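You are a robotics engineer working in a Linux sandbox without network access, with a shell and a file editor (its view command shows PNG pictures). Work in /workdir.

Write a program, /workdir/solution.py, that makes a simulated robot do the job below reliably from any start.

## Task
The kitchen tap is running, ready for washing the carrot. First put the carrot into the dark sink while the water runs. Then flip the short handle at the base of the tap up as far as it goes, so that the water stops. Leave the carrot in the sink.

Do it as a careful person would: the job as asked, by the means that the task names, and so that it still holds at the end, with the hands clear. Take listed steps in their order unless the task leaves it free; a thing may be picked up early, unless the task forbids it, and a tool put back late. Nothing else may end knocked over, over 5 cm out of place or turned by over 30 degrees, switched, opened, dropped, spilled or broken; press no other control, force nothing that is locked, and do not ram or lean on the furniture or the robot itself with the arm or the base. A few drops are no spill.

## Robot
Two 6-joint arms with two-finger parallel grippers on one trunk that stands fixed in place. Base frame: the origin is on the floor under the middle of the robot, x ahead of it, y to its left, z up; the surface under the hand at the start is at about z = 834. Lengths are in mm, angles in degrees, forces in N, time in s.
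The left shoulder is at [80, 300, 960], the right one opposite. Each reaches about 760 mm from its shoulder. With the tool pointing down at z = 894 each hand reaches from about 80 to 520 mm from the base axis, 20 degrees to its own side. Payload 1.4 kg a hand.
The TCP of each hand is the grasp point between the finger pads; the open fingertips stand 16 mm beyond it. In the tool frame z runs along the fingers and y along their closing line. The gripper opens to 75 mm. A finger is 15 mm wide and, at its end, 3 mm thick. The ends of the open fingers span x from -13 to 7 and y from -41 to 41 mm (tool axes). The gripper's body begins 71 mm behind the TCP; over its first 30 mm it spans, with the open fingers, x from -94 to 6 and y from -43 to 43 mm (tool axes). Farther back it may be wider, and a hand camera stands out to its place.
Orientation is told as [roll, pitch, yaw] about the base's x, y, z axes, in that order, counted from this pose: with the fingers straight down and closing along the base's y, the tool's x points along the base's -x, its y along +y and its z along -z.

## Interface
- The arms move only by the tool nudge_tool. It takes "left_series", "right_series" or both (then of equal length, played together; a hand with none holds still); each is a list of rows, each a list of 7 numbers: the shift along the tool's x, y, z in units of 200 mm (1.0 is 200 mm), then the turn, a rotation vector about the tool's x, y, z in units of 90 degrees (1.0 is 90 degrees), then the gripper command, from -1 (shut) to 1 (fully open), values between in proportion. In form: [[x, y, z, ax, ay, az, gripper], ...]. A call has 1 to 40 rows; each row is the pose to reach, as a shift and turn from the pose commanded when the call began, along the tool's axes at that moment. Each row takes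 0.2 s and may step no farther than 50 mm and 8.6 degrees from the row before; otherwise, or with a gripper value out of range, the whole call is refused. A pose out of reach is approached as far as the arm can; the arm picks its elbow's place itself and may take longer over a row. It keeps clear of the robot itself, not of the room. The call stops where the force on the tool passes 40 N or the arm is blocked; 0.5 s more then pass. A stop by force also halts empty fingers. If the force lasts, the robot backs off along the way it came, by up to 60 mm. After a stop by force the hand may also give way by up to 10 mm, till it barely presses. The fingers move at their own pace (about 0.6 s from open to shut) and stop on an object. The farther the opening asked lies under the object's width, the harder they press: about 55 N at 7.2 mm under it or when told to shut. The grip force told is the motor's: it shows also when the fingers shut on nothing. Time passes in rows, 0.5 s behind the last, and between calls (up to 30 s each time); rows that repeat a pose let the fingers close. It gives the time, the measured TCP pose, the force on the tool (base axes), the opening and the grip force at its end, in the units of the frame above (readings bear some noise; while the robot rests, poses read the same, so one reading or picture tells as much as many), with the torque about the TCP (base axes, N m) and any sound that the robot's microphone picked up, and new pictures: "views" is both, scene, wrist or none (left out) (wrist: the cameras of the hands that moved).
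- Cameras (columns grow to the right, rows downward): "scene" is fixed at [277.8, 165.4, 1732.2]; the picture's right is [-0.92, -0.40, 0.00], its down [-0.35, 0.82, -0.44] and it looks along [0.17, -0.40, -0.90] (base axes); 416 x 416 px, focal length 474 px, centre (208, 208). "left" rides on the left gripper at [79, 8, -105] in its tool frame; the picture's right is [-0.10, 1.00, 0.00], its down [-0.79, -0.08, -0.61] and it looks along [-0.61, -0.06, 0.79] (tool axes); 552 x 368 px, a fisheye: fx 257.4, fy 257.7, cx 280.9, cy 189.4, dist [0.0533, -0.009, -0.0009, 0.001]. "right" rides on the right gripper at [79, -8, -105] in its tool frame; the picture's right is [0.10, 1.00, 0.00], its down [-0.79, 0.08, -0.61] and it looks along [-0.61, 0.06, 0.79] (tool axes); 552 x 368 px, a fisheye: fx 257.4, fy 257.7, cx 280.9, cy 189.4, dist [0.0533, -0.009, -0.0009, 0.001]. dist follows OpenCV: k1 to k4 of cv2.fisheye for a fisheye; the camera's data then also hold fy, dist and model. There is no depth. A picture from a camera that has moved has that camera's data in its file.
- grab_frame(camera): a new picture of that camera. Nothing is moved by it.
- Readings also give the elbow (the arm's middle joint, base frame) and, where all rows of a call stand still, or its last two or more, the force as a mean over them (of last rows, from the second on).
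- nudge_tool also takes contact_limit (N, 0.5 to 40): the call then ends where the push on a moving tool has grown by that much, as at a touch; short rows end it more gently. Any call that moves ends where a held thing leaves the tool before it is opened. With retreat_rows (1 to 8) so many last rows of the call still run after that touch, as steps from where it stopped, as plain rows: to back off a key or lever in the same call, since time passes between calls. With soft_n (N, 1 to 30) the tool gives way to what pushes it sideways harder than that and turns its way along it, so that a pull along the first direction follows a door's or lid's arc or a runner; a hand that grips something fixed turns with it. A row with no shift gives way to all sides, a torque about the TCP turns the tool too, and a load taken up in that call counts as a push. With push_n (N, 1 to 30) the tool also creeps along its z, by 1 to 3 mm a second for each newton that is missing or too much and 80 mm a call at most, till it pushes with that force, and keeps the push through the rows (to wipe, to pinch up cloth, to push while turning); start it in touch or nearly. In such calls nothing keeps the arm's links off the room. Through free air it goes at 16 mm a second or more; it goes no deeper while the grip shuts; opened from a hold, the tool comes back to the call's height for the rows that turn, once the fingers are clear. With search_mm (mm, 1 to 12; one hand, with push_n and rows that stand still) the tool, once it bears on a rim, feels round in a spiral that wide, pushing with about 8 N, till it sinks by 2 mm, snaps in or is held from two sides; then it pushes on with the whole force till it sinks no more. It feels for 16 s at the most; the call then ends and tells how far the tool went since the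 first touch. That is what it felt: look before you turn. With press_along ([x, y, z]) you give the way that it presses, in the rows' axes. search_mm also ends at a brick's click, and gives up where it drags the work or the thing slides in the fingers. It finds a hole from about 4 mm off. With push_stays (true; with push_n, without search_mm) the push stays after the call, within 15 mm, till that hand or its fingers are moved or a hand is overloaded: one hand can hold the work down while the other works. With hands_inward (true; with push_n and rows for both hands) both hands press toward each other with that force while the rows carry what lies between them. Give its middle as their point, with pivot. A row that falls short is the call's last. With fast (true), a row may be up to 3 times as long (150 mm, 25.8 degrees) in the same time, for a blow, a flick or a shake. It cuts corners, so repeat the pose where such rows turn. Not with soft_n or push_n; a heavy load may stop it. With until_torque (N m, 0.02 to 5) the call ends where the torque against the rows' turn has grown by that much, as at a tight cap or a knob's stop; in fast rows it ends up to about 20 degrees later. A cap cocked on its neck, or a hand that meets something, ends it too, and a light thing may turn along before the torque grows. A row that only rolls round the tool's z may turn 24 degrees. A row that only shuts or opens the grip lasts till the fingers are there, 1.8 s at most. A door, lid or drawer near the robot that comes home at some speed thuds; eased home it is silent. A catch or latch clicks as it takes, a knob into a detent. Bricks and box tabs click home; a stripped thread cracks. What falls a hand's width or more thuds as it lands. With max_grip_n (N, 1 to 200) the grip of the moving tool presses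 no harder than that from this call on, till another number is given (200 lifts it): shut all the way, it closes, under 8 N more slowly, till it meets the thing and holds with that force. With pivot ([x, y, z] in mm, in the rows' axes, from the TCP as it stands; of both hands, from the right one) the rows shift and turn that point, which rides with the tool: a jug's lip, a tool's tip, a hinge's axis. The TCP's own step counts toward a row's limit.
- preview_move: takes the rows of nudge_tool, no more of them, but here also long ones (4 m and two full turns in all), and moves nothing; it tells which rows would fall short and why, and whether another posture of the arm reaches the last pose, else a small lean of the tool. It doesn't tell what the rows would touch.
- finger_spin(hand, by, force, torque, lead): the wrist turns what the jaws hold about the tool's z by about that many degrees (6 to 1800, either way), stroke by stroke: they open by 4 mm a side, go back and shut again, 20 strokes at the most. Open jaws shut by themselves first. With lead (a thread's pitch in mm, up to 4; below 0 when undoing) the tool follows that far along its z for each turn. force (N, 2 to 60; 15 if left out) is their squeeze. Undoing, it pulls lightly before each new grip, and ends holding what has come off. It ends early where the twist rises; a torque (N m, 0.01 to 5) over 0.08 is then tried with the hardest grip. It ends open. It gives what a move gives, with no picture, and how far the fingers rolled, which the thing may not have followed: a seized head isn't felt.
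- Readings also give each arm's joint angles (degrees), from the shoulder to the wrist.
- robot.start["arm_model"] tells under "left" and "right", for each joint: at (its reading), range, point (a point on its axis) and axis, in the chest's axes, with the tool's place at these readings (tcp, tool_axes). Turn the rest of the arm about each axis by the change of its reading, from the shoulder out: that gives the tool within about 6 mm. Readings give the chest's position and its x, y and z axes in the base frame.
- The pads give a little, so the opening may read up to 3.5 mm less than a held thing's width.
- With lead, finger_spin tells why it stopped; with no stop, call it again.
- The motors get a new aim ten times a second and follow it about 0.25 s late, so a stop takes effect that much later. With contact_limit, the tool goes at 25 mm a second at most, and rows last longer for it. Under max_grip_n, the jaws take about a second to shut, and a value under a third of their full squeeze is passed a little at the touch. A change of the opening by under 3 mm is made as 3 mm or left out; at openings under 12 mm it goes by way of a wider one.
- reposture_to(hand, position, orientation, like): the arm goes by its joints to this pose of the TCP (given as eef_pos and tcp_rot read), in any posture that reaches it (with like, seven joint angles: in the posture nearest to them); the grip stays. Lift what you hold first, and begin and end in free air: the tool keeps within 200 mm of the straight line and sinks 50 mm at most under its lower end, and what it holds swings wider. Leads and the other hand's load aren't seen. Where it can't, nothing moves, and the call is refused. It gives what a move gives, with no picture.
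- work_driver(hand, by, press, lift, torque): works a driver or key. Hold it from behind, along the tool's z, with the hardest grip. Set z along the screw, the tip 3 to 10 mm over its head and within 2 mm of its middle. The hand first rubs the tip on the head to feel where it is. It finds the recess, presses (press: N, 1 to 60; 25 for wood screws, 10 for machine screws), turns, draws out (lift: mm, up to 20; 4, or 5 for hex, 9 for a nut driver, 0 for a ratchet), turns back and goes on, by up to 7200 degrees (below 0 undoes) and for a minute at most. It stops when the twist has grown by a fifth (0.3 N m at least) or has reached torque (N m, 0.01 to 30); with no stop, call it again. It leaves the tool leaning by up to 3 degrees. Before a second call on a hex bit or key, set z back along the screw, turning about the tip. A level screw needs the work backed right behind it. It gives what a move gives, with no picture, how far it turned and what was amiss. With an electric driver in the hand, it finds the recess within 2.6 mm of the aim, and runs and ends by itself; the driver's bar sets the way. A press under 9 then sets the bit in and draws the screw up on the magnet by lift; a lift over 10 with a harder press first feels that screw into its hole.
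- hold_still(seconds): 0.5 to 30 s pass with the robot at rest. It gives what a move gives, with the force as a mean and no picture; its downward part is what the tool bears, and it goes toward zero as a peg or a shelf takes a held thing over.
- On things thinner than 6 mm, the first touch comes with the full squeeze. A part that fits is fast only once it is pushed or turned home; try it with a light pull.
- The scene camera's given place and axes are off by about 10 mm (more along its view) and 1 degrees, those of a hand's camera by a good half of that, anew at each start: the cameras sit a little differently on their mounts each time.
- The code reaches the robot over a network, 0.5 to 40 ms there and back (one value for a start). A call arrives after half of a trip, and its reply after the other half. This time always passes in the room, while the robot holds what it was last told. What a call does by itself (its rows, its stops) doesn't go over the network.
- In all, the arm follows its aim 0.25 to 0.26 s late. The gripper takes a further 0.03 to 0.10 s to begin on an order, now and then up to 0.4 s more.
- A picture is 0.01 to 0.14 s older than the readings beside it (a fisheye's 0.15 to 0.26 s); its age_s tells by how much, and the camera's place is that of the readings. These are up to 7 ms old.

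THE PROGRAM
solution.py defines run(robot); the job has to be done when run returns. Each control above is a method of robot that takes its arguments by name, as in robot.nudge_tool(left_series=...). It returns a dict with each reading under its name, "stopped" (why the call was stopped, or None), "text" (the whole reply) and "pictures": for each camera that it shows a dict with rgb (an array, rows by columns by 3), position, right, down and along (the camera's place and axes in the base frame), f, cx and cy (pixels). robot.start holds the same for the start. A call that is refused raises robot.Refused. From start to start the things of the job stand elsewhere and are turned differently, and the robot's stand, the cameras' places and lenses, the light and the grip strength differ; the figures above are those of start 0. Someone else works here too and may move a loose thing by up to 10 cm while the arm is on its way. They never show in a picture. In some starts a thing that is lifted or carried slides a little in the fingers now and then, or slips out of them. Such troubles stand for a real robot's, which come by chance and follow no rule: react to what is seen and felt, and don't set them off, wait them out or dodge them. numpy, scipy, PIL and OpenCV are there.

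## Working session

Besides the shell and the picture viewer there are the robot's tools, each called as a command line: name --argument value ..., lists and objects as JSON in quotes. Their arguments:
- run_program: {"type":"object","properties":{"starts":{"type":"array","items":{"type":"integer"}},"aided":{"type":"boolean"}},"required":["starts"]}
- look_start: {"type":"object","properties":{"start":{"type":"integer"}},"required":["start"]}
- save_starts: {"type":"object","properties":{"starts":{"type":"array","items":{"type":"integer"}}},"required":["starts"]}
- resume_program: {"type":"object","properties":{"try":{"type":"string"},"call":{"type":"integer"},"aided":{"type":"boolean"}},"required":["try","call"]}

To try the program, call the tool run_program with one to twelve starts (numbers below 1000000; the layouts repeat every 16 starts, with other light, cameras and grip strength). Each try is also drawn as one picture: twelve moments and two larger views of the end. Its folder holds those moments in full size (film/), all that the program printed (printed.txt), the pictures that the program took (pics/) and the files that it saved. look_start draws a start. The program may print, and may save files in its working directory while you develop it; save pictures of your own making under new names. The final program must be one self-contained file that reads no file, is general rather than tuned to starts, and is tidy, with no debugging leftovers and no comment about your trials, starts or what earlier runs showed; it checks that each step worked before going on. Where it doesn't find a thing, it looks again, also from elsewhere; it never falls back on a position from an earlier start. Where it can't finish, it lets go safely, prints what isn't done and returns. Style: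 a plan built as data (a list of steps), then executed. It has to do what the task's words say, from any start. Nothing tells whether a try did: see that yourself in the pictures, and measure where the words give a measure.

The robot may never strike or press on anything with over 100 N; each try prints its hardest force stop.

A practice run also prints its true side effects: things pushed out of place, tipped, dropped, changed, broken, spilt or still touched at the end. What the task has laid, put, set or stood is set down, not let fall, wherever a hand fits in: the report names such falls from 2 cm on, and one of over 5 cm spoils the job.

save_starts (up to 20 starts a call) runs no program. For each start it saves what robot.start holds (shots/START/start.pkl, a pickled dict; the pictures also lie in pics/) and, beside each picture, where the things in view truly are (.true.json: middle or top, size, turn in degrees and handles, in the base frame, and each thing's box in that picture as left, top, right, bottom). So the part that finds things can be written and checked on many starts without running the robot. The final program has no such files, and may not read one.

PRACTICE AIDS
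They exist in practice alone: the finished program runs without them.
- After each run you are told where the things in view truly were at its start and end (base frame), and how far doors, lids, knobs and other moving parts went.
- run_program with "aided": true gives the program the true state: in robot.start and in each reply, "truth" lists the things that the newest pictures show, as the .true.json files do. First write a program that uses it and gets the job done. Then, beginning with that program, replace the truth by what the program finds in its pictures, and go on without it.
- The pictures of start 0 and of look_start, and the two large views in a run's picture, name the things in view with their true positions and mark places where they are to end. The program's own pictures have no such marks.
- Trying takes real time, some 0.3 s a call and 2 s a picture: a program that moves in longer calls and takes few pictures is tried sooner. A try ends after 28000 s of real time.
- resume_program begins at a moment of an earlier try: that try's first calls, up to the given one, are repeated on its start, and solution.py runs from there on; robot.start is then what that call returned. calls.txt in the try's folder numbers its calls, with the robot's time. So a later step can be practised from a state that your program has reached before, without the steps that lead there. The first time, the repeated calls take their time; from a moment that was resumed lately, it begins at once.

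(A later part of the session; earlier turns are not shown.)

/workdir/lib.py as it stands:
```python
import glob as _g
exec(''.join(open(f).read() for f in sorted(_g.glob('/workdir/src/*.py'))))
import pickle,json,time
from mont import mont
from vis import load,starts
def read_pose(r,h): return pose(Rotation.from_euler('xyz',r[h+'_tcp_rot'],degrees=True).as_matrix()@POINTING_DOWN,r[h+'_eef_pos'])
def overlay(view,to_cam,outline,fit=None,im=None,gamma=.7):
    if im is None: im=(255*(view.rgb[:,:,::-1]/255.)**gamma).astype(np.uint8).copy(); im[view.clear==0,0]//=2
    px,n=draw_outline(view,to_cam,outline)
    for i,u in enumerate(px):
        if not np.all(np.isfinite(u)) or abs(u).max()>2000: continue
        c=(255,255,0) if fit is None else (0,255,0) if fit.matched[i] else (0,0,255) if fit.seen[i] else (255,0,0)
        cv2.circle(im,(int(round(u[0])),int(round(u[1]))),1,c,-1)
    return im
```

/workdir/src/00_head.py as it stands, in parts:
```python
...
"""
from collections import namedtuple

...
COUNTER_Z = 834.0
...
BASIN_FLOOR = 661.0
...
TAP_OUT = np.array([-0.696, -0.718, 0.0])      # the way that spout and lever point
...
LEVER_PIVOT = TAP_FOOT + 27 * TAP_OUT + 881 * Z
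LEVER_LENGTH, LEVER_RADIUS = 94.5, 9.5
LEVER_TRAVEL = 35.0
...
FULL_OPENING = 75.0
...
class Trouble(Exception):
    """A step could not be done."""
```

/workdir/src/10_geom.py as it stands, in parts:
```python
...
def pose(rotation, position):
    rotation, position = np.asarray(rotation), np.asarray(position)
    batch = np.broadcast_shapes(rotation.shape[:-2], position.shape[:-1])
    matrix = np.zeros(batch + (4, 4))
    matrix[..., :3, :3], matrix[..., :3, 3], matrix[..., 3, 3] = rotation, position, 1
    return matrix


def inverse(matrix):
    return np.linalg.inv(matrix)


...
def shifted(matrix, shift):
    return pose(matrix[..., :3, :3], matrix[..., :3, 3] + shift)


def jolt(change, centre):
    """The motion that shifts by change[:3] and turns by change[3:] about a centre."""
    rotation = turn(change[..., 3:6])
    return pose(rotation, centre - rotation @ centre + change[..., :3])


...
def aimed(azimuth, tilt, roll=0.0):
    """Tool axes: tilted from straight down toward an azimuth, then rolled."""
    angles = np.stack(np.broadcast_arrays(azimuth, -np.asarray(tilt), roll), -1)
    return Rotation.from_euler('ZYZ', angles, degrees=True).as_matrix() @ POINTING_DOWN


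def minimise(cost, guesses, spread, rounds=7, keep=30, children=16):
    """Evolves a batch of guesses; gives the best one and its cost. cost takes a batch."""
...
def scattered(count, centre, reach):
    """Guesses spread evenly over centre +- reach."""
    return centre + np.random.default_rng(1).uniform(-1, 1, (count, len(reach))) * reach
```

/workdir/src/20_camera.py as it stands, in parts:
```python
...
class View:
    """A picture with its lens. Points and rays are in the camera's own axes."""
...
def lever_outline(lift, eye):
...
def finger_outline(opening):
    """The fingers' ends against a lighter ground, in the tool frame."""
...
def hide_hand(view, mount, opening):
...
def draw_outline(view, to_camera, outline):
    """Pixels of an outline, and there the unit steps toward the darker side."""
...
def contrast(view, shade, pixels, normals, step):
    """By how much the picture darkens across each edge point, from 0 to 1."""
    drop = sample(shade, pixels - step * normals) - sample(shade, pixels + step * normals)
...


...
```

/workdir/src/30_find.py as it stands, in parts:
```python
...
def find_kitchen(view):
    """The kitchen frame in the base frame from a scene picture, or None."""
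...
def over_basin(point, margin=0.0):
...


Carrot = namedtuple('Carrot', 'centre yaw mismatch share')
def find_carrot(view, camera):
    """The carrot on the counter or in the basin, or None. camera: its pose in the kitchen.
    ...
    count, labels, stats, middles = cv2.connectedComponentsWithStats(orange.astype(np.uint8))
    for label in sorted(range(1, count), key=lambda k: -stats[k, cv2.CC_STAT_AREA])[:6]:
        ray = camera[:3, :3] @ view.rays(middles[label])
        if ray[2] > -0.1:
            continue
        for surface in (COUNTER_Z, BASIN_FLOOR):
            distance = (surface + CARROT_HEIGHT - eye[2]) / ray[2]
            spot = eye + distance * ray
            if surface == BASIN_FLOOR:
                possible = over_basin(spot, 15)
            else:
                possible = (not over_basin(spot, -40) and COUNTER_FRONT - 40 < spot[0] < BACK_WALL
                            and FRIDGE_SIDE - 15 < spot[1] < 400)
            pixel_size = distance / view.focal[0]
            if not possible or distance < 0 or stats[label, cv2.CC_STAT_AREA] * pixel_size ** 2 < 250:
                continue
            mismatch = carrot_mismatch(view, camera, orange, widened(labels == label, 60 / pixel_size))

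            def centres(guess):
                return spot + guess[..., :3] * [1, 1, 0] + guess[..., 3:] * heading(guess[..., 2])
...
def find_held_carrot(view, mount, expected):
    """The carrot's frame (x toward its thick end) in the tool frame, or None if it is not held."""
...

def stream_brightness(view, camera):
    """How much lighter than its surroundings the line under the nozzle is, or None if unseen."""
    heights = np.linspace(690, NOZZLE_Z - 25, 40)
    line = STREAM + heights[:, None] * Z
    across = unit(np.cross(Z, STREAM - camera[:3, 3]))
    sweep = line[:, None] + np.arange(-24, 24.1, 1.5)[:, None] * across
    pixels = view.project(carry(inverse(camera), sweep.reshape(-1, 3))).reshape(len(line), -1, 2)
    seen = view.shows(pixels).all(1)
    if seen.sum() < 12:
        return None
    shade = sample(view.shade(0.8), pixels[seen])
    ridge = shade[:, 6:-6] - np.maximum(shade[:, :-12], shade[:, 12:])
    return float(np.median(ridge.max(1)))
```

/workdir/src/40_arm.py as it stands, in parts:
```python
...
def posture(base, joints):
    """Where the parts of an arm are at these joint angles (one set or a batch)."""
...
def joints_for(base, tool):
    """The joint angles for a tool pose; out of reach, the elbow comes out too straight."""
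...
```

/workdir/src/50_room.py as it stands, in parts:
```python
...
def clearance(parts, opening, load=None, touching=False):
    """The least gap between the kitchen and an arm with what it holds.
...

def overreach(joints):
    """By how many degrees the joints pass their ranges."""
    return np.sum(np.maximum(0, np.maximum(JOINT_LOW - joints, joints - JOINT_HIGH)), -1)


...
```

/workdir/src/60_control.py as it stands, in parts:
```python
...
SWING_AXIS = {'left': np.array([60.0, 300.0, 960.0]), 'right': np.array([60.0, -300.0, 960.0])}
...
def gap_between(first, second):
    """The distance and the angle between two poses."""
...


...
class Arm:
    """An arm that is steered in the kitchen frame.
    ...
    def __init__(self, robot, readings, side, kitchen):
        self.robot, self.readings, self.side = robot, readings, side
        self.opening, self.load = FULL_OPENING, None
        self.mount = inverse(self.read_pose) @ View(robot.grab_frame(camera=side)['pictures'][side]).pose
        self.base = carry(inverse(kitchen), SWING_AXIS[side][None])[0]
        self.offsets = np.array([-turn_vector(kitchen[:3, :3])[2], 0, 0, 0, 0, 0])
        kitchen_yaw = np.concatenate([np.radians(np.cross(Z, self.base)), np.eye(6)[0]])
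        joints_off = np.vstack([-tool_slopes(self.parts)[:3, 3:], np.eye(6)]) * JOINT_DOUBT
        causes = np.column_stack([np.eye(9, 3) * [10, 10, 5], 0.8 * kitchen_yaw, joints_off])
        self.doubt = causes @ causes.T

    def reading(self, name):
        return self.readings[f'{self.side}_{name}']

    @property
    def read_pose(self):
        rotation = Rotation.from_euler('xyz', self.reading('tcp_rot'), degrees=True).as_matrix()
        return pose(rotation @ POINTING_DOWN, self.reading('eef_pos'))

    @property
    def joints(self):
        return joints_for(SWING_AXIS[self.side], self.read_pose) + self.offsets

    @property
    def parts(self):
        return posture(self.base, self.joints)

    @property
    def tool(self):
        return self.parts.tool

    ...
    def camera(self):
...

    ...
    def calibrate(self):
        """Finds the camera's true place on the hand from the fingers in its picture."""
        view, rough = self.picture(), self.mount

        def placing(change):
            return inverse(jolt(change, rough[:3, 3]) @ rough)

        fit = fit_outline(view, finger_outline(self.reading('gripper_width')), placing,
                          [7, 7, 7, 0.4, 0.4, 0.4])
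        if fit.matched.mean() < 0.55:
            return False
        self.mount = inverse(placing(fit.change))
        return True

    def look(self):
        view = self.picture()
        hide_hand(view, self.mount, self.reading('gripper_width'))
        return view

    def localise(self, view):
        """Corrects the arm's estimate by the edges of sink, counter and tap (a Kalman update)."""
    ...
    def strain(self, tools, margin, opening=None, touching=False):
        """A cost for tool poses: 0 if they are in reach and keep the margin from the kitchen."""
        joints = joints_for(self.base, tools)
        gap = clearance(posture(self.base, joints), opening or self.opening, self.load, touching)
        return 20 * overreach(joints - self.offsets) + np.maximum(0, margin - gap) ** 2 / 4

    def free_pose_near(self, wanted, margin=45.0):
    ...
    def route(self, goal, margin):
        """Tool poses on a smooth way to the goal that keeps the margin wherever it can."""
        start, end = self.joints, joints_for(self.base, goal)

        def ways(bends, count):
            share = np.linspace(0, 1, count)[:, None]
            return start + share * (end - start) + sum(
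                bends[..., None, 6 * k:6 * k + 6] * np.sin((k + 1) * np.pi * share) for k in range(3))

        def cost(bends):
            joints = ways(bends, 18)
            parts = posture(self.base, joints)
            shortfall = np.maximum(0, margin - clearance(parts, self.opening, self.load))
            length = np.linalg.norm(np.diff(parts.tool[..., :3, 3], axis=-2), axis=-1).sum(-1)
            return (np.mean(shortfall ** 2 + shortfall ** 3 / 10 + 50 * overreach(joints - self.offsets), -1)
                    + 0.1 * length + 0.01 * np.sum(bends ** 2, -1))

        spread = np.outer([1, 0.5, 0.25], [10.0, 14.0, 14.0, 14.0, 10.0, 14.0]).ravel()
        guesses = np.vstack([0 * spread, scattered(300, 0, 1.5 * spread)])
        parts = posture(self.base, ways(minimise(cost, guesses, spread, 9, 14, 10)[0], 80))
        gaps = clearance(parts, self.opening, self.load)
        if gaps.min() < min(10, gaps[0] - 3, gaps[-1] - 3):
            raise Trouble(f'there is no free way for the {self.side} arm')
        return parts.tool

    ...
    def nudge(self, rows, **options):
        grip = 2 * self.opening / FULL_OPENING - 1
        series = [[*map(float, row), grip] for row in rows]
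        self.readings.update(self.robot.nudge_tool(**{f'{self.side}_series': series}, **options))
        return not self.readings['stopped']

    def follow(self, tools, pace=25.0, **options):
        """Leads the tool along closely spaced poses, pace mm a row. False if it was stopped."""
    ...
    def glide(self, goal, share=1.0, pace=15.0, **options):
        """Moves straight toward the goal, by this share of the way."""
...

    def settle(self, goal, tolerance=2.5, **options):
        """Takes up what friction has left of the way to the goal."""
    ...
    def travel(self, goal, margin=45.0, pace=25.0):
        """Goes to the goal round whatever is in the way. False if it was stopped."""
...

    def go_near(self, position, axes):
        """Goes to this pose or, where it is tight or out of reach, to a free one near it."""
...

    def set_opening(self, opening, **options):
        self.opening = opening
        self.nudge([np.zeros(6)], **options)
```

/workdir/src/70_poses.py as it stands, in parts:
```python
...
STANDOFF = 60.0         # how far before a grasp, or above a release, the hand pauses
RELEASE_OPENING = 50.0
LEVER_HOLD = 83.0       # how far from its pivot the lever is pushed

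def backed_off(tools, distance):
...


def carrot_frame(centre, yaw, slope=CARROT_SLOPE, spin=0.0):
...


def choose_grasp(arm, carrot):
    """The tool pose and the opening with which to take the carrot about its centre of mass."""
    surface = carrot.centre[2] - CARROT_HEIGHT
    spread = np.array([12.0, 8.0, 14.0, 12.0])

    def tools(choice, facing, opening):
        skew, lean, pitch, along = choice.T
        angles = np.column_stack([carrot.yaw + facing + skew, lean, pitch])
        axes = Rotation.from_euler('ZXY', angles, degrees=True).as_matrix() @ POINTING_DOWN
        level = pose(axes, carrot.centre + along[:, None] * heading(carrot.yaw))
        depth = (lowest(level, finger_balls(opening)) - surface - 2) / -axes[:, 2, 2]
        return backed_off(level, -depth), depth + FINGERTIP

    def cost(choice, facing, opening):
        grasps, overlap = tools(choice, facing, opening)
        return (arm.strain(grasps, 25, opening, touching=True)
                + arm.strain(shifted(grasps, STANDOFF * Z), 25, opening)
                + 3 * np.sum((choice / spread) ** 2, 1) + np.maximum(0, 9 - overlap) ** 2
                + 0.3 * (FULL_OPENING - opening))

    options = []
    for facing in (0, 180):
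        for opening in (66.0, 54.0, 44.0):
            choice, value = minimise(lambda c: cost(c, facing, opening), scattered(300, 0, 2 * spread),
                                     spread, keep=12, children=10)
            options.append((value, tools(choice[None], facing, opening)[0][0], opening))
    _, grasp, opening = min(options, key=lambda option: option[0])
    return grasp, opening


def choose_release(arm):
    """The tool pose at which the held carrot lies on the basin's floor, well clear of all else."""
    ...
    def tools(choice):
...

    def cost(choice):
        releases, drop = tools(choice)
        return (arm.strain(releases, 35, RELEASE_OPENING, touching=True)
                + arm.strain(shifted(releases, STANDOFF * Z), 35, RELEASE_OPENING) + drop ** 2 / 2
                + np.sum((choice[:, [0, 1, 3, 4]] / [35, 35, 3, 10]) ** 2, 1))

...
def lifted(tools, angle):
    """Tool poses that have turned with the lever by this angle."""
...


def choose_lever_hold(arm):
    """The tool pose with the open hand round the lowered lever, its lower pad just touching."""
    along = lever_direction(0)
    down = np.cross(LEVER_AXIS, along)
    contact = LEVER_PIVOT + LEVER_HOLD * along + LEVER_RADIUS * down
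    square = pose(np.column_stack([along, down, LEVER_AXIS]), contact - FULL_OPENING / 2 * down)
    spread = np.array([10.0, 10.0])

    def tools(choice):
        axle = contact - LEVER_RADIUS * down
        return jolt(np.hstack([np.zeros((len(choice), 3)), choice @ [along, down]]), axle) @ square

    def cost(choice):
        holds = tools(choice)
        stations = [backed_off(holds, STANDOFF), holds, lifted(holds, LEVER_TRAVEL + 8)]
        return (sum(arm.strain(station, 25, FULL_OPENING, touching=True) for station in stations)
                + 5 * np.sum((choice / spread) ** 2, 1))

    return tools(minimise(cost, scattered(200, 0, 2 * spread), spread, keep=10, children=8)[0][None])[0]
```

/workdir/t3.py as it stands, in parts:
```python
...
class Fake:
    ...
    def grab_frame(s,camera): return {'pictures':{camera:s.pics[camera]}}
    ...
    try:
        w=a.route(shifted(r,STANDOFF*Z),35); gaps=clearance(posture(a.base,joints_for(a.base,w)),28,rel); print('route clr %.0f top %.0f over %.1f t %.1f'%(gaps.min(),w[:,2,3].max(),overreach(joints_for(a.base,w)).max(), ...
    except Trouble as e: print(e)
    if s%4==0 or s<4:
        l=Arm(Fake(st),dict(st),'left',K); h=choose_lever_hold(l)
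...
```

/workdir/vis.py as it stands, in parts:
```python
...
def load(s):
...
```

```bash
cd /workdir && python - <<'EOF'
s=open('src/70_poses.py').read()
s=s.replace("""        return backed_off(level, -depth), depth + FINGERTIP

    def cost(choice, facing, opening):
        grasps, overlap = tools(choice, facing, opening)
        return (arm.strain(grasps, 25, opening, touching=True)
                + arm.strain(shifted(grasps, STANDOFF * Z), 25, opening)
                + 3 * np.sum((choice / spread) ** 2, 1) + np.maximum(0, 9 - overlap) ** 2
                + 0.3 * (FULL_OPENING - opening))
""","""        return backed_off(level, -depth)

    def cost(choice, facing, opening):
        grasps = tools(choice, facing, opening)
        past_the_axis = CARROT_HEIGHT - 2 - (opening / 2 + 3) * np.abs(np.sin(np.radians(choice[:, 1])))
        return (arm.strain(grasps, 20, opening, touching=True)
                + arm.strain(shifted(grasps, STANDOFF * Z), 20, opening)
                + 3 * np.sum((choice / spread) ** 2, 1) + 2 * np.maximum(0, 9 - past_the_axis) ** 2
                + 0.3 * (FULL_OPENING - opening))
""")
s=s.replace("tools(choice[None], facing, opening)[0][0]","tools(choice[None], facing, opening)[0]")
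s=s.replace("""    down = np.cross(LEVER_AXIS, along)
    contact = LEVER_PIVOT + LEVER_HOLD * along + LEVER_RADIUS * down
    square = pose(np.column_stack([along, down, LEVER_AXIS]), contact - FULL_OPENING / 2 * down)
""","""    up, handle = np.cross(along, LEVER_AXIS), LEVER_PIVOT + LEVER_HOLD * along
    square = pose(np.column_stack([-along, up, LEVER_AXIS]),
                  handle + (FULL_OPENING / 2 - LEVER_RADIUS) * up + 4 * LEVER_AXIS)
""")
s=s.replace("""        axle = contact - LEVER_RADIUS * down
        return jolt(np.hstack([np.zeros((len(choice), 3)), choice @ [along, down]]), axle) @ square
""","""        return jolt(np.hstack([np.zeros((len(choice), 3)), choice @ [along, up]]), handle) @ square
""")
s=s.replace("LEVER_HOLD = 83.0 ","LEVER_HOLD = 72.0 ")
s=s.replace("[35, 35, 3, 10]","[40, 50, 3, 10]")
open('src/70_poses.py','w').write(s)
s=open('src/50_room.py').read()
s=s.replace('''def overreach(joints):
    """By how many degrees the joints pass their ranges."""
    return np.sum(np.maximum(0, np.maximum(JOINT_LOW - joints, joints - JOINT_HIGH)), -1)
''','''def overreach(joints, reserve=0.0):
    """By how many degrees the joints pass their ranges, less a reserve."""
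    return np.sum(np.maximum(0, reserve + np.maximum(JOINT_LOW - joints, joints - JOINT_HIGH)), -1)
''')
open('src/50_room.py','w').write(s)
s=open('src/60_control.py').read()
s=s.replace("""        return 20 * overreach(joints - self.offsets) + np.maximum(0, margin - gap) ** 2 / 4
""","""        read = joints - self.offsets
        return 20 * overreach(read) + overreach(read, 10) ** 2 / 30 + np.maximum(0, margin - gap) ** 2 / 4
""")
s=s.replace("""            return (np.mean(shortfall ** 2 + shortfall ** 3 / 10 + 50 * overreach(joints - self.offsets), -1)
                    + 0.1 * length + 0.01 * np.sum(bends ** 2, -1))
""","""            height = parts.tool[..., 2, 3].max(-1) * (self.load is not None)
            return (np.mean(shortfall ** 2 + shortfall ** 3 / 10 + 50 * overreach(joints - self.offsets), -1)
                    + 0.1 * length + 0.4 * height + 0.01 * np.sum(bends ** 2, -1))
""")
s=s.replace("""scattered(300, 0, 1.5 * spread)])
        parts = posture(self.base, ways(minimise(cost, guesses, spread, 9, 14, 10)[0], 80))""","""scattered(1000, 0, 1.5 * spread)])
        parts = posture(self.base, ways(minimise(cost, guesses, spread, 14, 24, 12)[0], 80))""")
open('src/60_control.py','w').write(s)
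EOF
sed -i 's/if s%4==0 or s<4:/if s in (0,1,7,8):/; s/STANDOFF\*Z),35)/STANDOFF*Z),30)/' t3.py; python t3.py; python - <<'EOF'
import pickle
st=pickle.load(open('/workdir/shots/0/start.pkl','rb'))
for j in st['arm_model']['right']['joints'] if isinstance(st['arm_model']['right'],dict) and 'joints' in st['arm_model']['right'] else [st['arm_model']['right']]: print(j)
EOF
```

```text
[[-0.7 -0.   0.7]
 [-0.7  0.1 -0.7]
 [-0.1 -1.  -0.1]] [-0.7 -0.7  0. ] [ 0.7 -0.7  0. ]
0 [524. -32.] start clr 75 [ -93.7 -271.7] 162.0 | open 66.0 q [-2. 36. 87. 57. -0. 16.] clr 42 z [ -0.   0. -10.] rel [ 0.  -0.   3.8] 
     release [ -2.6  -1.7 675.3] yaw 103 q [ 25.  80.  43.  56.   0. 102.] clr 35 tilt 1 t 0.3 0.4 route clr 29 top 912 over 0.0 t 3.6
      lever [ 84.5 -37.2 913.7] [ 7.1 -7.1 -0.1] [-35.2  57.5  92.9 -59.8   9.9  86.8] 44.0
      lever [126.9 -79.7 913.1] [ 7.1 -7.1 -0.1] [-36.3  68.2  69.2 -46.9   8.8  86.8] 31.0
      lever [152.6 -53.1 950.8] [ 7.  -7.1  0. ] [-31.3  62.2  65.6 -38.   14.   46.7] 11.0
1 [574. 118.] start clr 40 [-174.3 -344.9] -122.0 | open 66.0 q [ 21.  36.  88.  62.   8. -34.] clr 20 z [-0.6 -1.8 -9.8] rel [ 3.3 -0.2  7.1] 
     release [-23.3  -9.1 679.8] yaw 106 q [ 34.  88.  33.  36.  -8. 113.] clr 31 tilt 24 t 0.4 0.4 route clr 20 top 915 over 0.0 t 3.0
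      lever [ 84.3 -37.5 913.8] [ 7.1 -7.  -0.1] [-16.6  54.3 100.  -63.5  28.2  87.1] 43.0
      lever [126.9 -79.7 913. ] [ 7.1 -7.  -0.1] [-19.7  62.9  80.8 -52.9  25.1  87. ] 31.0
      lever [152.7 -53.1 950.7] [ 7.1 -7.1 -0. ] [-14.9  59.   71.8 -40.6  30.1  46.8] 11.0
2 [574. 118.] start clr 39 [-150.2 -370.9] -36.0 | open 66.0 q [  24.   22.  114.   43.   21. -107.] clr 20 z [ 1.6 -3.1 -9.4] rel [ 4.3 -1.1  9.7] 
     release [-29.9  -4.6 677.3] yaw 114 q [ 33.  89.  34.  34. -14. 113.] clr 32 tilt 27 t 0.3 0.3 route clr 20 top 916 over 0.0 t 3.2
3 [574. 118.] start clr 40 [-173.9 -385.1] -42.0 | open 66.0 q [  26.   17.  124.   38.   26. -106.] clr 20 z [ 2.1 -3.8 -9. ] rel [ 6.2 -0.9 11.8] 
     release [-26.7   1.6 676.9] yaw 107 q [ 33.  89.  34.  33. -15. 113.] clr 32 tilt 28 t 0.4 0.3 route clr 14 top 917 over 0.0 t 2.8
4 [574. 118.] start clr 40 [ -77.1 -300.2] 73.0 | open 66.0 q [ 19.  47.  66.  63.  -2. -54.] clr 20 z [  0.5   0.4 -10. ] rel [-0.  -0.   5.1] 
     release [-40.4 -83.9 676.3] yaw -82 q [ 32.  83.  38.  50.   4. 113.] clr 31 tilt 10 t 0.4 0.3 route clr 20 top 913 over 0.0 t 2.7
5 [524.  68.] start clr 14 [-128.4 -316.7] -33.0 | open 66.0 q [  4.  28. 100.  52.  -0.  37.] clr 27 z [  0.   0. -10.] rel [-0.2  0.   3.7] 
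     release [-26.  -25.2 675.5] yaw -69 q [ 34.  83.  37.  55.   1. 103.] clr 38 tilt 5 t 0.3 0.4 route clr 29 top 912 over 0.0 t 3.5
6 [524.  68.] start clr 13 [  18.7 -287.8] -8.0 | open 66.0 q [ 9. 53. 55. 61.  2. 16.] clr 42 z [ 1.9 -0.1 -9.8] rel [-1.2 -0.   5.4] 
     release [-28.4 -32.3 675.4] yaw 96 q [ 39.  83.  37.  49.  -6. -56.] clr 35 tilt 13 t 0.3 0.4 route clr 28 top 950 over 0.0 t 3.4
7 [524.  18.] start clr 62 [ -54.7 -399.1] -13.0 | open 44.0 q [-5. 28. 98. 39. 12. -5.] clr 17 z [ 2.3 -2.3 -9.5] rel [-16.7  -2.9  14.6] 
     release [ -0.   -0.  675.3] yaw 73 q [ 36.  72.  59.  30.  -2. -48.] clr 40 tilt 19 t 0.4 0.4 route clr 18 top 918 over 0.0 t 3.6
      lever [ 84.7 -37.  913.6] [ 7.  -7.1 -0.1] [-30.   53.7 101.9 -65.   15.4  86.8] 43.0
      lever [126.8 -79.7 913.1] [ 7.  -7.1 -0.1] [-31.8  62.7  81.4 -53.6  13.6  86.8] 32.0
      lever [152.6 -53.1 950.8] [ 7.  -7.1  0.1] [-26.6  56.8  76.9 -44.1  18.8  46.6] 11.0
8 [524.  68.] start clr 13 [  35.1 -328.7] 27.0 | open 66.0 q [  5.  54.  54.  59.  -3. -22.] clr 32 z [ 2.1  0.7 -9.7] rel [-1.5 -0.   6.2] 
     release [-21.6 -27.  675.3] yaw 93 q [ 39.  83.  38.  46.  -6. -54.] clr 36 tilt 15 t 0.3 0.4 route clr 28 top 950 over 0.0 t 3.0
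      lever [ 84.7 -37.  913.6] [ 7.  -7.1 -0.1] [-24.4  50.7 108.9 -69.1  21.   86.9] 43.0
      lever [126.8 -79.7 913.1] [ 7.  -7.1 -0.1] [-26.9  58.6  90.6 -58.7  18.5  86.9] 32.0
      lever [152.6 -53.1 950.8] [ 7.  -7.1  0.1] [-21.6  52.7  85.1 -48.2  23.8  46.5] 11.0
9 [574. 118.] start clr 39 [ -68.2 -365.3] 159.0 | open 66.0 q [ 8. 47. 66. 61.  7. 14.] clr 19 z [ 1.1 -1.1 -9.9] rel [-4.  -1.1  8. ] 
     release [-27.3 -89.1 677.3] yaw 90 q [ 35.  81.  41.  46.  15. 112.] clr 25 tilt 19 t 0.3 0.3 route clr 24 top 916 over 0.0 t 3.0
10 [524.  18.] start clr 65 [ -87.7 -339. ] 156.0 | open 66.0 q [-4. 36. 87. 56.  2. 16.] clr 20 z [  0.2  -0.4 -10. ] rel [-1.1 -0.1  4.8] 
     release [-17.3 -16.4 675.3] yaw 106 q [ 30.  83.  38.  58.   3. 101.] clr 40 tilt 3 t 0.3 0.3 route clr 29 top 913 over 0.0 t 2.9
11 [574. 118.] start clr 40 [-150.6 -328.9] 151.0 | open 66.0 q [10. 34. 89. 56.  1. 38.] clr 20 z [  0.1  -0.1 -10. ] rel [-0.4 -0.   3.9] 
     release [-41.3 -83.7 677.3] yaw 99 q [ 32.  83.  38.  50.   3. 113.] clr 31 tilt 10 t 0.3 0.4 route clr 29 top 912 over 0.0 t 2.7
12 [574. 118.] start clr 42 [ -40.5 -352.4] -25.0 | open 66.0 q [ 9. 51. 59. 61.  8. 24.] clr 20 z [ 1.7 -1.2 -9.8] rel [-3.8 -0.6  7.6] 
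     release [-28.8 -99.9 677.2] yaw -88 q [ 34.  82.  38.  50.  16. 113.] clr 28 tilt 18 t 0.3 0.3 route clr 27 top 915 over 0.0 t 2.8
13 [524.  68.] start clr 14 [  18.9 -341.9] -86.0 | open 66.0 q [ 1. 47. 65. 63.  8. 91.] clr 20 z [ 0.8 -1.3 -9.9] rel [-4.9  0.3  7.6] 
     release [ -8.7 -24.1 675.3] yaw -64 q [ 36.  82.  38.  51.   9. 104.] clr 37 tilt 13 t 0.4 0.3 route clr 20 top 915 over 0.0 t 2.9
14 [524.  68.] start clr 15 [ -49.3 -290.6] 43.0 | open 66.0 q [ 13.  45.  71.  62.  -1. -30.] clr 42 z [  0.3   0.2 -10. ] rel [-0.3 -0.   4.1] 
     release [-24.2 -27.1 675.9] yaw -69 q [ 35.  82.  39.  54.   4. 103.] clr 36 tilt 7 t 0.3 0.3 route clr 26 top 913 over 0.0 t 2.6
15 [574. 118.] start clr 40 [-138.6 -346.2] -20.0 | open 66.0 q [ 9. 37. 85. 57.  3. 24.] clr 20 z [  0.2  -0.4 -10. ] rel [-1.2 -0.1  5.1] 
     release [-42.  -85.5 676.2] yaw -86 q [ 32.  83.  38.  51.   4. 113.] clr 30 tilt 9 t 0.3 0.3 route clr 29 top 913 over 0.0 t 2.9
{'at': [0.19, 26.67, 0.0, 93.32, 59.66, 89.52, -0.27], 'range': [[-148.0, 173.0], [-88.0, 118.0], [0.0, 0.0], [2.0, 175.0], [-88.0, 88.0], [2.0, 178.0], [-118.0, 118.0]], 'point': [[60.0, -300.0, -40.9], [80.0, -299.9, 0.0], [80.0, -299.9, 0.0], [198.5, -299.5, 235.9], [440.7, -298.7, 165.4], [480.6, -298.6, 91.7], [441.3, -298.4, 56.1]], 'axis': [[0.0, 0.0, 1.0], [-0.0034, 1.0, 0.0], [0.0, 0.0, 0.0], [-0.0034, 1.0, 0.0], [-0.0034, 1.0, 0.0], [-1.0, -0.0034, -0.0061], [0.006, 0.0083, -0.9999]], 'slides': [False, False, False, False, False, False, False], 'tcp': [398.1, -297.7, -75.1], 'tool_axes': [[-1.0, -0.008, -0.0061], [-0.0081, 0.9999, 0.0083], [0.006, 0.0083, -0.9999]]}
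```

```bash
cd /workdir && python - <<'EOF'
s=open('src/70_poses.py').read()
s=s.replace("RELEASE_OPENING = 50.0\n","RELEASE_OPENING, LEVER_OPENING = 50.0, 56.0\n")
s=s.replace("handle + (FULL_OPENING / 2 - LEVER_RADIUS)","handle + (LEVER_OPENING / 2 - LEVER_RADIUS)").replace("arm.strain(station, 25, FULL_OPENING, touching=True)","arm.strain(station, 20, LEVER_OPENING, touching=True)")
s=s.replace("""                + arm.strain(shifted(grasps, STANDOFF * Z), 20, opening)
""","""                + arm.strain(backed_off(grasps, STANDOFF), 20, opening)
                + np.sum((joints_for(arm.base, grasps) - arm.joints) ** 2, 1) / 4000
""")
open('src/70_poses.py','w').write(s)
s=open('src/60_control.py').read()
s=s.replace("self.opening, self.load = FULL_OPENING, None","self.asked_opening, self.load = FULL_OPENING, None")
s=s.replace("""    @property
    def read_pose(self):""","""    @property
    def opening(self):
        return self.reading('gripper_width')

    @property
    def read_pose(self):""")
s=s.replace("finger_outline(self.reading('gripper_width')), placing,\n                          [7","finger_outline(self.opening), placing, [7")
s=s.replace("hide_hand(view, self.mount, self.reading('gripper_width'))","hide_hand(view, self.mount, self.opening)")
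s=s.replace("grip = 2 * self.opening / FULL_OPENING - 1","grip = 2 * self.asked_opening / FULL_OPENING - 1")
s=s.replace("        self.opening = opening\n","        self.asked_opening = opening\n")
open('src/60_control.py','w').write(s)
s=open('src/30_find.py').read()
s=s.replace("""            if surface == BASIN_FLOOR:
                possible = over_basin(spot, 15)
""","""            if surface == BASIN_FLOOR:
                at_rim = eye + ray * max(0.0, (COUNTER_Z - eye[2]) / ray[2])
                possible = over_basin(spot, 15) and over_basin(at_rim, 10)
""")
s=s.replace('''def stream_brightness(''','''def lever_lift(view, camera):
    """By how much the lever is lifted, or None if the picture does not tell."""
    lifts, shade, scores = np.arange(-8.0, LEVER_TRAVEL + 8, 0.5), view.shade(1.0), []
    for lift in lifts:
        pixels, normals = draw_outline(view, inverse(camera), lever_outline(lift, camera[:3, 3]))
        scores.append(contrast(view, shade, pixels, normals, 1.5).mean())
    return lifts[np.argmax(scores)] if max(scores) > 0.12 else None


def stream_brightness(''')
open('src/30_find.py','w').write(s)
EOF
cat > src/80_steps.py <<'EOF'
# ---------------------------------------------------------------- the steps

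GRIP_FORCE = 30.0

# Places of the TCP in the kitchen frame: over bare counter, and with a view of the work.
CALIBRATION_SPOTS = {'right': [(-268, -200, 900), (-268, -100, 900), (-290, -150, 915)],
                     'left': [(-268, 150, 900), (-268, 50, 900), (-290, 100, 915)]}
VIEWPOINTS = {'right': [((-190, -280, 1000), aimed(0, 15)), ((-290, -300, 980), aimed(0, 0)),
                        ((-190, -100, 980), aimed(25, 0)), ((-80, -330, 1010), aimed(0, 15)),
                        ((-110, -40, 930), aimed(30, 0)), ((-240, -150, 1020), aimed(-30, 10))],
              'left': [((-130, 130, 1000), aimed(-30, 20)), ((-50, 80, 980), aimed(-30, 45)),
                       ((-190, 60, 1020), aimed(-10, 25))]}
PARKING = {'right': np.array([160.0, 50.0, 20.0]), 'left': np.array([160.0, 0.0, 20.0])}    # from the arm's base


class Job:
    """What the steps share."""

    def __init__(self, robot):
        self.robot, self.readings = robot, dict(robot.start)
        self.arms, self.kitchen = {}, None
        self.carrot = self.grasp = self.release = None

    def scene(self):
        return View(self.robot.grab_frame(camera='scene')['pictures']['scene'])


def find_the_sink(job):
    """Should the hands hide the sink, they are raised and drawn back for the next look."""
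    job.kitchen = find_kitchen(job.scene())
    if job.kitchen is None:
        rows = [[0, 0, -0.1, 0, 0, 0, 1], [0.1, 0, -0.1, 0, 0, 0, 1], [0.2, 0, -0.1, 0, 0, 0, 1]]
        job.readings.update(job.robot.nudge_tool(left_series=rows, right_series=rows))
        raise Trouble('the scene camera does not show the sink')
    job.arms = {side: Arm(job.robot, job.readings, side, job.kitchen) for side in SWING_AXIS}


def raise_the_hands(job):
    for arm in job.arms.values():
        if not arm.glide(shifted(arm.tool, 35 * Z)):
            raise Trouble(f'the {arm.side} hand is held up')


def park(job, side):
    arm = job.arms[side]
    arm.go_near(arm.base + PARKING[side], aimed(0, 10))


def calibrate(job, side):
    arm = job.arms[side]
    for spot in CALIBRATION_SPOTS[side]:
        arm.go_near(spot, POINTING_DOWN)
        if arm.calibrate():
            return
    raise Trouble(f'the {side} camera does not show its fingers clearly')


def survey(arm):
    """Goes from viewpoint to viewpoint; yields each picture in which the kitchen is recognised."""
    for position, axes in VIEWPOINTS[arm.side]:
        arm.go_near(position, axes)
        view = arm.look()
        if arm.localise(view):
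            yield view


def find_the_carrot(job):
    arm = job.arms['right']
    for view in survey(arm):
        job.carrot = find_carrot(view, arm.camera)
        if job.carrot:
            return
    park(job, 'right')
    view = job.scene()
    job.carrot = find_carrot(view, inverse(job.kitchen) @ view.pose)
    if not job.carrot:
        raise Trouble('no camera shows the carrot')


def line_up_with_the_carrot(job):
    """Ends with the open hand just over the carrot, as the newest picture shows it."""
    arm, seen_from_here = job.arms['right'], False
    for _ in range(6):
        job.grasp, opening = choose_grasp(arm, job.carrot)
        hover = backed_off(job.grasp, STANDOFF)
        distance, angle = gap_between(arm.tool, hover)
        if seen_from_here and distance < 15 and angle < 8:
            arm.asked_opening = opening
            arm.glide(hover)
            return
        arm.travel(hover, margin=30)
        view = arm.look()
        arm.localise(view)
        job.carrot, seen_from_here = find_carrot(view, arm.camera), True
        if not job.carrot:
            raise Trouble('the carrot is no longer where it was seen')
    raise Trouble('the hand does not come to rest over the carrot')


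def check_the_hold(arm):
    """Makes sure that the carrot is in the hand, and notes how it sits there."""
    arm.load = find_held_carrot(arm.look(), arm.mount, arm.load) if 12 < arm.opening < 40 else None
    if arm.load is None:
        raise Trouble('the carrot is not in the hand')


def take_the_carrot(job):
    arm = job.arms['right']
    arm.glide(job.grasp, share=0.7, contact_limit=25)
    if arm.settle(job.grasp, contact_limit=25) > 7:
        raise Trouble('the fingers do not get down beside the carrot')
    arm.set_opening(0.0, max_grip_n=GRIP_FORCE)
    if not 18 < arm.opening < 38:
        raise Trouble('the fingers did not close on the carrot')
    lying = inverse(arm.tool) @ carrot_frame(job.carrot.centre, job.carrot.yaw)
    arm.load = shifted(lying, -lying[1, 3] * Y)
    arm.glide(backed_off(arm.tool, 35), pace=10)
    check_the_hold(arm)


def carry_it_into_the_sink(job):
    """Ends with the carrot just over the basin's floor, however it has slid on the way."""
    arm = job.arms['right']
    for _ in range(6):
        job.release = choose_release(arm)
        hover = shifted(job.release, LOWERING * Z)
        distance, angle = gap_between(arm.tool, hover)
        if distance < 20 and angle < 10:
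            return
        arm.travel(hover, margin=30, pace=18)
        check_the_hold(arm)
    raise Trouble('the carrot does not get into the sink')


def set_it_down(job):
    arm = job.arms['right']
    arm.glide(job.release, share=0.7, pace=10, contact_limit=25)
    arm.settle(job.release, contact_limit=15)
    if arm.tool[2, 3] > job.release[2, 3] + 12:
        raise Trouble('the carrot does not get down to the floor of the sink')
    let_go(arm)


def let_go(arm):
    arm.set_opening(RELEASE_OPENING)
    arm.load = None
    arm.glide(backed_off(arm.tool, STANDOFF), pace=10)


def see_it_in_the_sink(job):
    arm = job.arms['right']
    arm.set_opening(FULL_OPENING)
    job.carrot = find_carrot(arm.look(), arm.camera)
    if not job.carrot:
        find_the_carrot(job)
    if job.carrot.centre[2] > COUNTER_Z:
        raise Trouble('the carrot is not in the sink')


def find_the_lever(job):
    """Ends with the open hand before the lever."""
    arm = job.arms['left']
    if len(list(islice(survey(arm), 2))) < 1:
        raise Trouble('the left camera does not show the tap')
    arm.set_opening(LEVER_OPENING)
    arm.travel(backed_off(choose_lever_hold(arm), STANDOFF), margin=35)
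    view = arm.look()
    arm.localise(view)
    job.lift = lever_lift(view, arm.camera)
    if job.lift is None:
        raise Trouble('the left camera does not show the lever')


def lift_the_lever(job):
    """Pushes the lever up from below until it yields no more."""
    arm = job.arms['left']
    hold = choose_lever_hold(arm)

    def reached():
        now, then = (tool[:3, 3] - LEVER_PIVOT for tool in (arm.tool, hold))
        return np.degrees(np.arctan2(now[2], now @ TAP_OUT) - np.arctan2(then[2], then @ TAP_OUT))

    under = lifted(hold, job.lift)
    under = shifted(under, -9 * under[:3, 1])
    arm.glide(backed_off(under, STANDOFF - 10))
    arm.settle(backed_off(under, STANDOFF - 15), tolerance=3)
    arm.glide(under, share=0.7, contact_limit=25)
    if arm.settle(under, tolerance=3.5, contact_limit=25) > 7:
        raise Trouble('the finger does not get under the lever')
    arm.follow(np.concatenate([[arm.tool], lifted(hold, np.linspace(job.lift, LEVER_TRAVEL - 5, 12))]), pace=6)
    for _ in range(14):
        before = reached()
        free = arm.follow(lifted(arm.tool, np.array([0.0, 3.0])), pace=3)
        print('  lever', round(reached(), 1), round(reached() - before, 1), arm.reading('force'), arm.opening, free)
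        if not free or np.linalg.norm(arm.reading('force')) > 35:
            break
    arm.glide(shifted(arm.tool, -14 * arm.tool[:3, 1]), pace=6)
    arm.glide(backed_off(arm.tool, STANDOFF))


def see_the_water_stopped(job):
    arm = job.arms['left']
    view = arm.look()
    arm.localise(view)
    job.lift = lever_lift(view, arm.camera)
    for view in survey(arm):
        lever_lift(view, arm.camera), stream_brightness(view, arm.camera)


Step = namedtuple('Step', 'aim action arguments resume_at')

PLAN = [
    Step('find the sink', find_the_sink, (), 'find the sink'),
    Step('raise the hands', raise_the_hands, (), 'raise the hands'),
    Step('draw the left arm back', park, ('left',), 'draw the left arm back'),
    Step('calibrate the right camera', calibrate, ('right',), 'calibrate the right camera'),
    Step('find the carrot', find_the_carrot, (), 'find the carrot'),
    Step('line up with the carrot', line_up_with_the_carrot, (), 'find the carrot'),
    Step('take the carrot', take_the_carrot, (), 'find the carrot'),
    Step('carry it into the sink', carry_it_into_the_sink, (), 'find the carrot'),
    Step('set it down', set_it_down, (), 'find the carrot'),
    Step('see it in the sink', see_it_in_the_sink, (), 'find the carrot'),
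    Step('draw the right arm back', park, ('right',), 'draw the right arm back'),
    Step('calibrate the left camera', calibrate, ('left',), 'calibrate the left camera'),
    Step('find the lever', find_the_lever, (), 'find the lever'),
    Step('lift the lever', lift_the_lever, (), 'find the lever'),
    Step('see the water stopped', see_the_water_stopped, (), 'find the lever'),
    Step('clear the left hand', park, ('left',), 'clear the left hand'),
]


def run(robot):
    job, aims, at, setbacks = Job(robot), [step.aim for step in PLAN], 0, 0
    while at < len(PLAN):
        step = PLAN[at]
        try:
            step.action(job, *step.arguments)
            at += 1
        except (Trouble, robot.Refused) as trouble:
            print(f'Could not {step.aim}: {trouble}.')
            print('Not done:', ', '.join(aims[at:]) + '.')
            return
    print('The carrot lies in the sink and the tap is shut.')
EOF
sed -i 's/^from collections import namedtuple/from collections import namedtuple\nfrom itertools import islice/' src/00_head.py
sed -i 's/^STANDOFF = 60.0 .*/STANDOFF = 60.0         # how far before the carrot or the lever the hand pauses\nLOWERING = 35.0         # how far over the floor of the basin the carrot pauses/' src/70_poses.py
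mkdir -p dev && cat > dev/debug.py <<'EOF'


# ======== development only
import pickle as _pk, time as _tm
np.set_printoptions(suppress=True, linewidth=220, precision=1)
_LOG=[]; _last={}
def _fmt(v):
    if isinstance(v,Carrot): return f'Carrot({v.centre} yaw {v.yaw:.0f} m{v.mismatch:.2f} s{v.share:.2f})'
    if isinstance(v,np.ndarray) and v.shape==(4,4): return f'[p{v[:3,3]} x{v[:3,0]*10} z{v[:3,2]*10}]'
    if isinstance(v,tuple): return ' '.join(_fmt(x) for x in v)
    if isinstance(v,float): return f'{v:.2f}'
    return str(v)
def _trace(name):
    f=globals()[name]
    def g(*a,**k):
        r=f(*a,**k); print('   ',name,'->',_fmt(r)); return r
    globals()[name]=g
for _n in ('find_kitchen','find_carrot','find_held_carrot','choose_grasp','choose_release','lever_lift','stream_brightness'):
    if _n in globals(): _trace(_n)
_fo=fit_outline
def fit_outline(*a):
    _last['fit']=_fo(*a); return _last['fit']
_nudge=Arm.nudge
def _n2(s,rows,**o):
    r=_nudge(s,rows,**o)
    print(f'      {s.side[0]} t{s.readings["time"]:.0f} n{len(rows)} at',s.tool[:3,3],'q',s.joints.round(),'F',np.array(s.reading('force')),'w',s.opening,'clr %.0f'%clearance(s.parts,s.opening,s.load,True),o or '',s.readings['stopped'] or ''); return r
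Arm.nudge=_n2
_pic=Arm.picture
def _p2(s):
    v=_pic(s); _LOG.append(dict(side=s.side,view=dict(v.__dict__,grey=None,clear=None),mount=s.mount,tool=s.tool,opening=s.opening,load=s.load,step=_last.get('step'))); return v
Arm.picture=_p2
_loc=Arm.localise
def _l2(s,v):
    T=s.tool; r=_loc(s,v); f=_last['fit']; _LOG[-1]['tool']=s.tool
    print('    localise #%d'%(len(_LOG)-1),r,f.matched.sum(),f.seen.sum(),'chi %.1f'%np.linalg.norm(f.change),(s.tool-T)[:3,3],'off',s.offsets); return r
Arm.localise=_l2
_cal=Arm.calibrate
def _c2(s):
    m=s.mount; r=_cal(s); print('    calibrate',r,'%.2f'%_last['fit'].matched.mean(),(s.mount-m)[:3,3]); _LOG[-1]['mount']=s.mount; return r
Arm.calibrate=_c2
def _wrap(st):
    def g(job,*a):
        _last['step']=st.aim; print('==',st.aim); return st.action(job,*a)
    return st._replace(action=g)
PLAN=[_wrap(s) for s in PLAN]
_run=run
def run(robot):
    try: _run(robot)
    finally: _pk.dump(_LOG,open('log.pkl','wb'))
EOF
cat > build.py <<'EOF'
import glob,sys
s=''.join(open(f).read() for f in sorted(glob.glob('/workdir/src/*.py')))
s='\n\n\n'.join(open(f).read().strip('\n') for f in sorted(glob.glob('/workdir/src/*.py')))+'\n'
for extra in sys.argv[1:]: s+=open(f'/workdir/dev/{extra}.py').read()
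open('/workdir/solution.py','w').write(s); compile(s,'solution.py','exec'); print(s.count('\n'),'lines')
EOF
python build.py debug
```

```text
1259 lines
```

run_program --starts '[0]'

```text
start 0: the program ran to its end; ended at 162 s after 82 calls; force stops 0; side effects: none; picture: runs/007_start0/film.png
truly, at the start (base frame, mm): carrot middle [456.0, -312.0, 850.0], turned 162.0 degrees; sink top [524.0, -32.0, 661.0], turned -90.0 degrees; kitchen tap lever middle [672.0, -82.0, 883.0], turned to 35.0 degrees (shut 0.0, open 35.0); laundry soap bottle middle [465.0, 308.0, 916.0], turned -80.0 degrees; air freshener pot middle [485.0, 420.0, 990.0], turned -90.0 degrees; sink plug middle [600.0, -200.0, 676.0], turned -90.0 degrees; pothos plant middle [590.0, 438.0, 1116.0], turned -90.0 degrees; kitchen tap spout middle [648.0, -107.0, 1072.0], turned to 0.0 degrees (shut 0.0, open -45.0)
truly, at the end (base frame, mm): carrot middle [512.0, -70.0, 676.0], turned 105.0 degrees; sink top [524.0, -32.0, 661.0], turned -90.0 degrees; kitchen tap lever middle [678.0, -77.0, 903.0], turned to -0.0 degrees (shut 0.0, open 35.0); laundry soap bottle middle [465.0, 308.0, 916.0], turned -80.0 degrees; air freshener pot middle [485.0, 420.0, 990.0], turned -90.0 degrees; pothos plant middle [590.0, 438.0, 1116.0], turned -90.0 degrees
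truly, parts that move: kitchen tap lever turns from 0 (shut) to 35 (open) degrees: 35 at the start, -0 to 35 on the way, -0 at the end; kitchen tap spout turns from 0 (shut) to -45 (open) degrees: 0 at the start, 0 to 0 on the way, 0 at the end; right sink cabinet door turns from 0 (shut) to 90 (open) degrees: 0 at the start, 0 to 0 on the way, 0 at the end; left sink cabinet door turns from 0 (shut) to 90 (open) degrees: 0 at the start, 0 to 0 on the way, 0 at the end
.1] q [-33.  61.  71. -39.  13.  36.] F [ 5.8 -4.5 -5.4] w 56.0 clr 22  
  lever 17.2 3.2 [5.8, -4.5, -5.4] 56.0 True
      l t119 n3 at [138.1 -63.9 921.8] q [-32.  61.  70. -39.  13.  33.] F [-1.7  0.2 -2.8] w 56.0 clr 22  
  lever 20.8 3.6 [-1.7, 0.2, -2.8] 56.0 True
      l t120 n3 at [140.1 -62.2 926.4] q [-32.  61.  70. -38.  14.  30.] F [-0.2 -1.9 -2.9] w 56.0 clr 20  
  lever 25.3 4.5 [-0.2, -1.9, -2.9] 56.0 True
      l t122 n3 at [141.2 -60.5 929. ] q [-32.  61.  70. -38.  14.  27.] F [-1.8 -1.  -4.9] w 56.0 clr 18  
  lever 28.1 2.8 [-1.8, -1.0, -4.9] 56.0 True
      l t123 n3 at [143.4 -59.6 932.8] q [-31.  61.  69. -37.  15.  24.] F [-2.  -0.9 -3.6] w 56.0 clr 16  
  lever 31.7 3.6 [-2.0, -0.9, -3.6] 56.0 True
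      l t124 n3 at [142.2 -59.6 931.3] q [-31.  61.  68. -36.  16.  21.] F [ 0.  -3.1 -2.3] w 56.0 clr 15  
  lever 30.3 -1.4 [0.0, -3.1, -2.3] 56.0 True
      l t125 n3 at [141.3 -59.4 931.3] q [-30.  60.  68. -36.  17.  18.] F [-7.2  1.9 -1.4] w 56.2 clr 14  
  lever 30.0 -0.3 [-7.2, 1.9, -1.4] 56.2 True
      l t126 n3 at [140.3 -59.7 931.4] q [-30.  60.  68. -35.  18.  14.] F [-5.4  0.1 -2.1] w 56.2 clr 14  
  lever 29.4 -0.5 [-5.4, 0.1, -2.1] 56.2 True
      l t128 n3 at [139.9 -61.7 933.4] q [-30.  60.  68. -36.  17.  14.] F [ 5.1 -4.  -2.6] w 56.0 clr 16  
      l t129 n5 at [104.6 -13.4 950.1] q [-28.  48.  91. -49.  17.  14.] F [ 5.4 -4.6 -2. ] w 56.0 clr 36  
== see the water stopped
    localise #10 True 84 96 chi 2.2 [-0.1 -1.9 -1.2] off [ 0.1  0.5 -0.3  2.9  0.2  0.4]
    lever_lift -> 38.50
      l t138 n15 at [-130.1  130.2 1000. ] q [-32.  15.  83.  62.  -1.  -2.] F [ 4.8 -2.7  0.9] w 56.0 clr 117  
    localise #11 True 190 218 chi 1.4 [ 0.2 -0.   0.6] off [ 0.1  0.6 -0.4  2.9  0.2  0.3]
    lever_lift -> 32.00
    stream_brightness -> None
      l t145 n5 at [-50.   81.4 988. ] q [-32.  14.  97.  24.  -1.  -1.] F [-0.4  1.2 -0.8] w 56.0 clr 130  
    localise #12 True 175 196 chi 1.0 [-0.3  0.3 -0.1] off [ 0.1  0.6 -0.4  2.9  0.1  0.3]
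    lever_lift -> 35.00
    stream_brightness -> 0.00
      l t153 n6 at [-190.2   59.9 1014.1] q [-49.  14.  82.  65. -15. -36.] F [ 0.9  0.2 -1.5] w 56.0 clr 203  
    localise #13 True 196 232 chi 0.7 [ 0.1 -0.   0. ] off [ 0.1  0.6 -0.4  2.8  0.1  0.3]
    lever_lift -> 34.50
    stream_brightness -> 0.09
== clear the left hand
      l t162 n13 at [-295.9  332.5  985.8] q [ -0. -25. 122.  73.  -0.  -1.] F [2.3 0.7 2.7] w 56.0 clr 119  
The carrot lies in the sink and the tap is shut.
```

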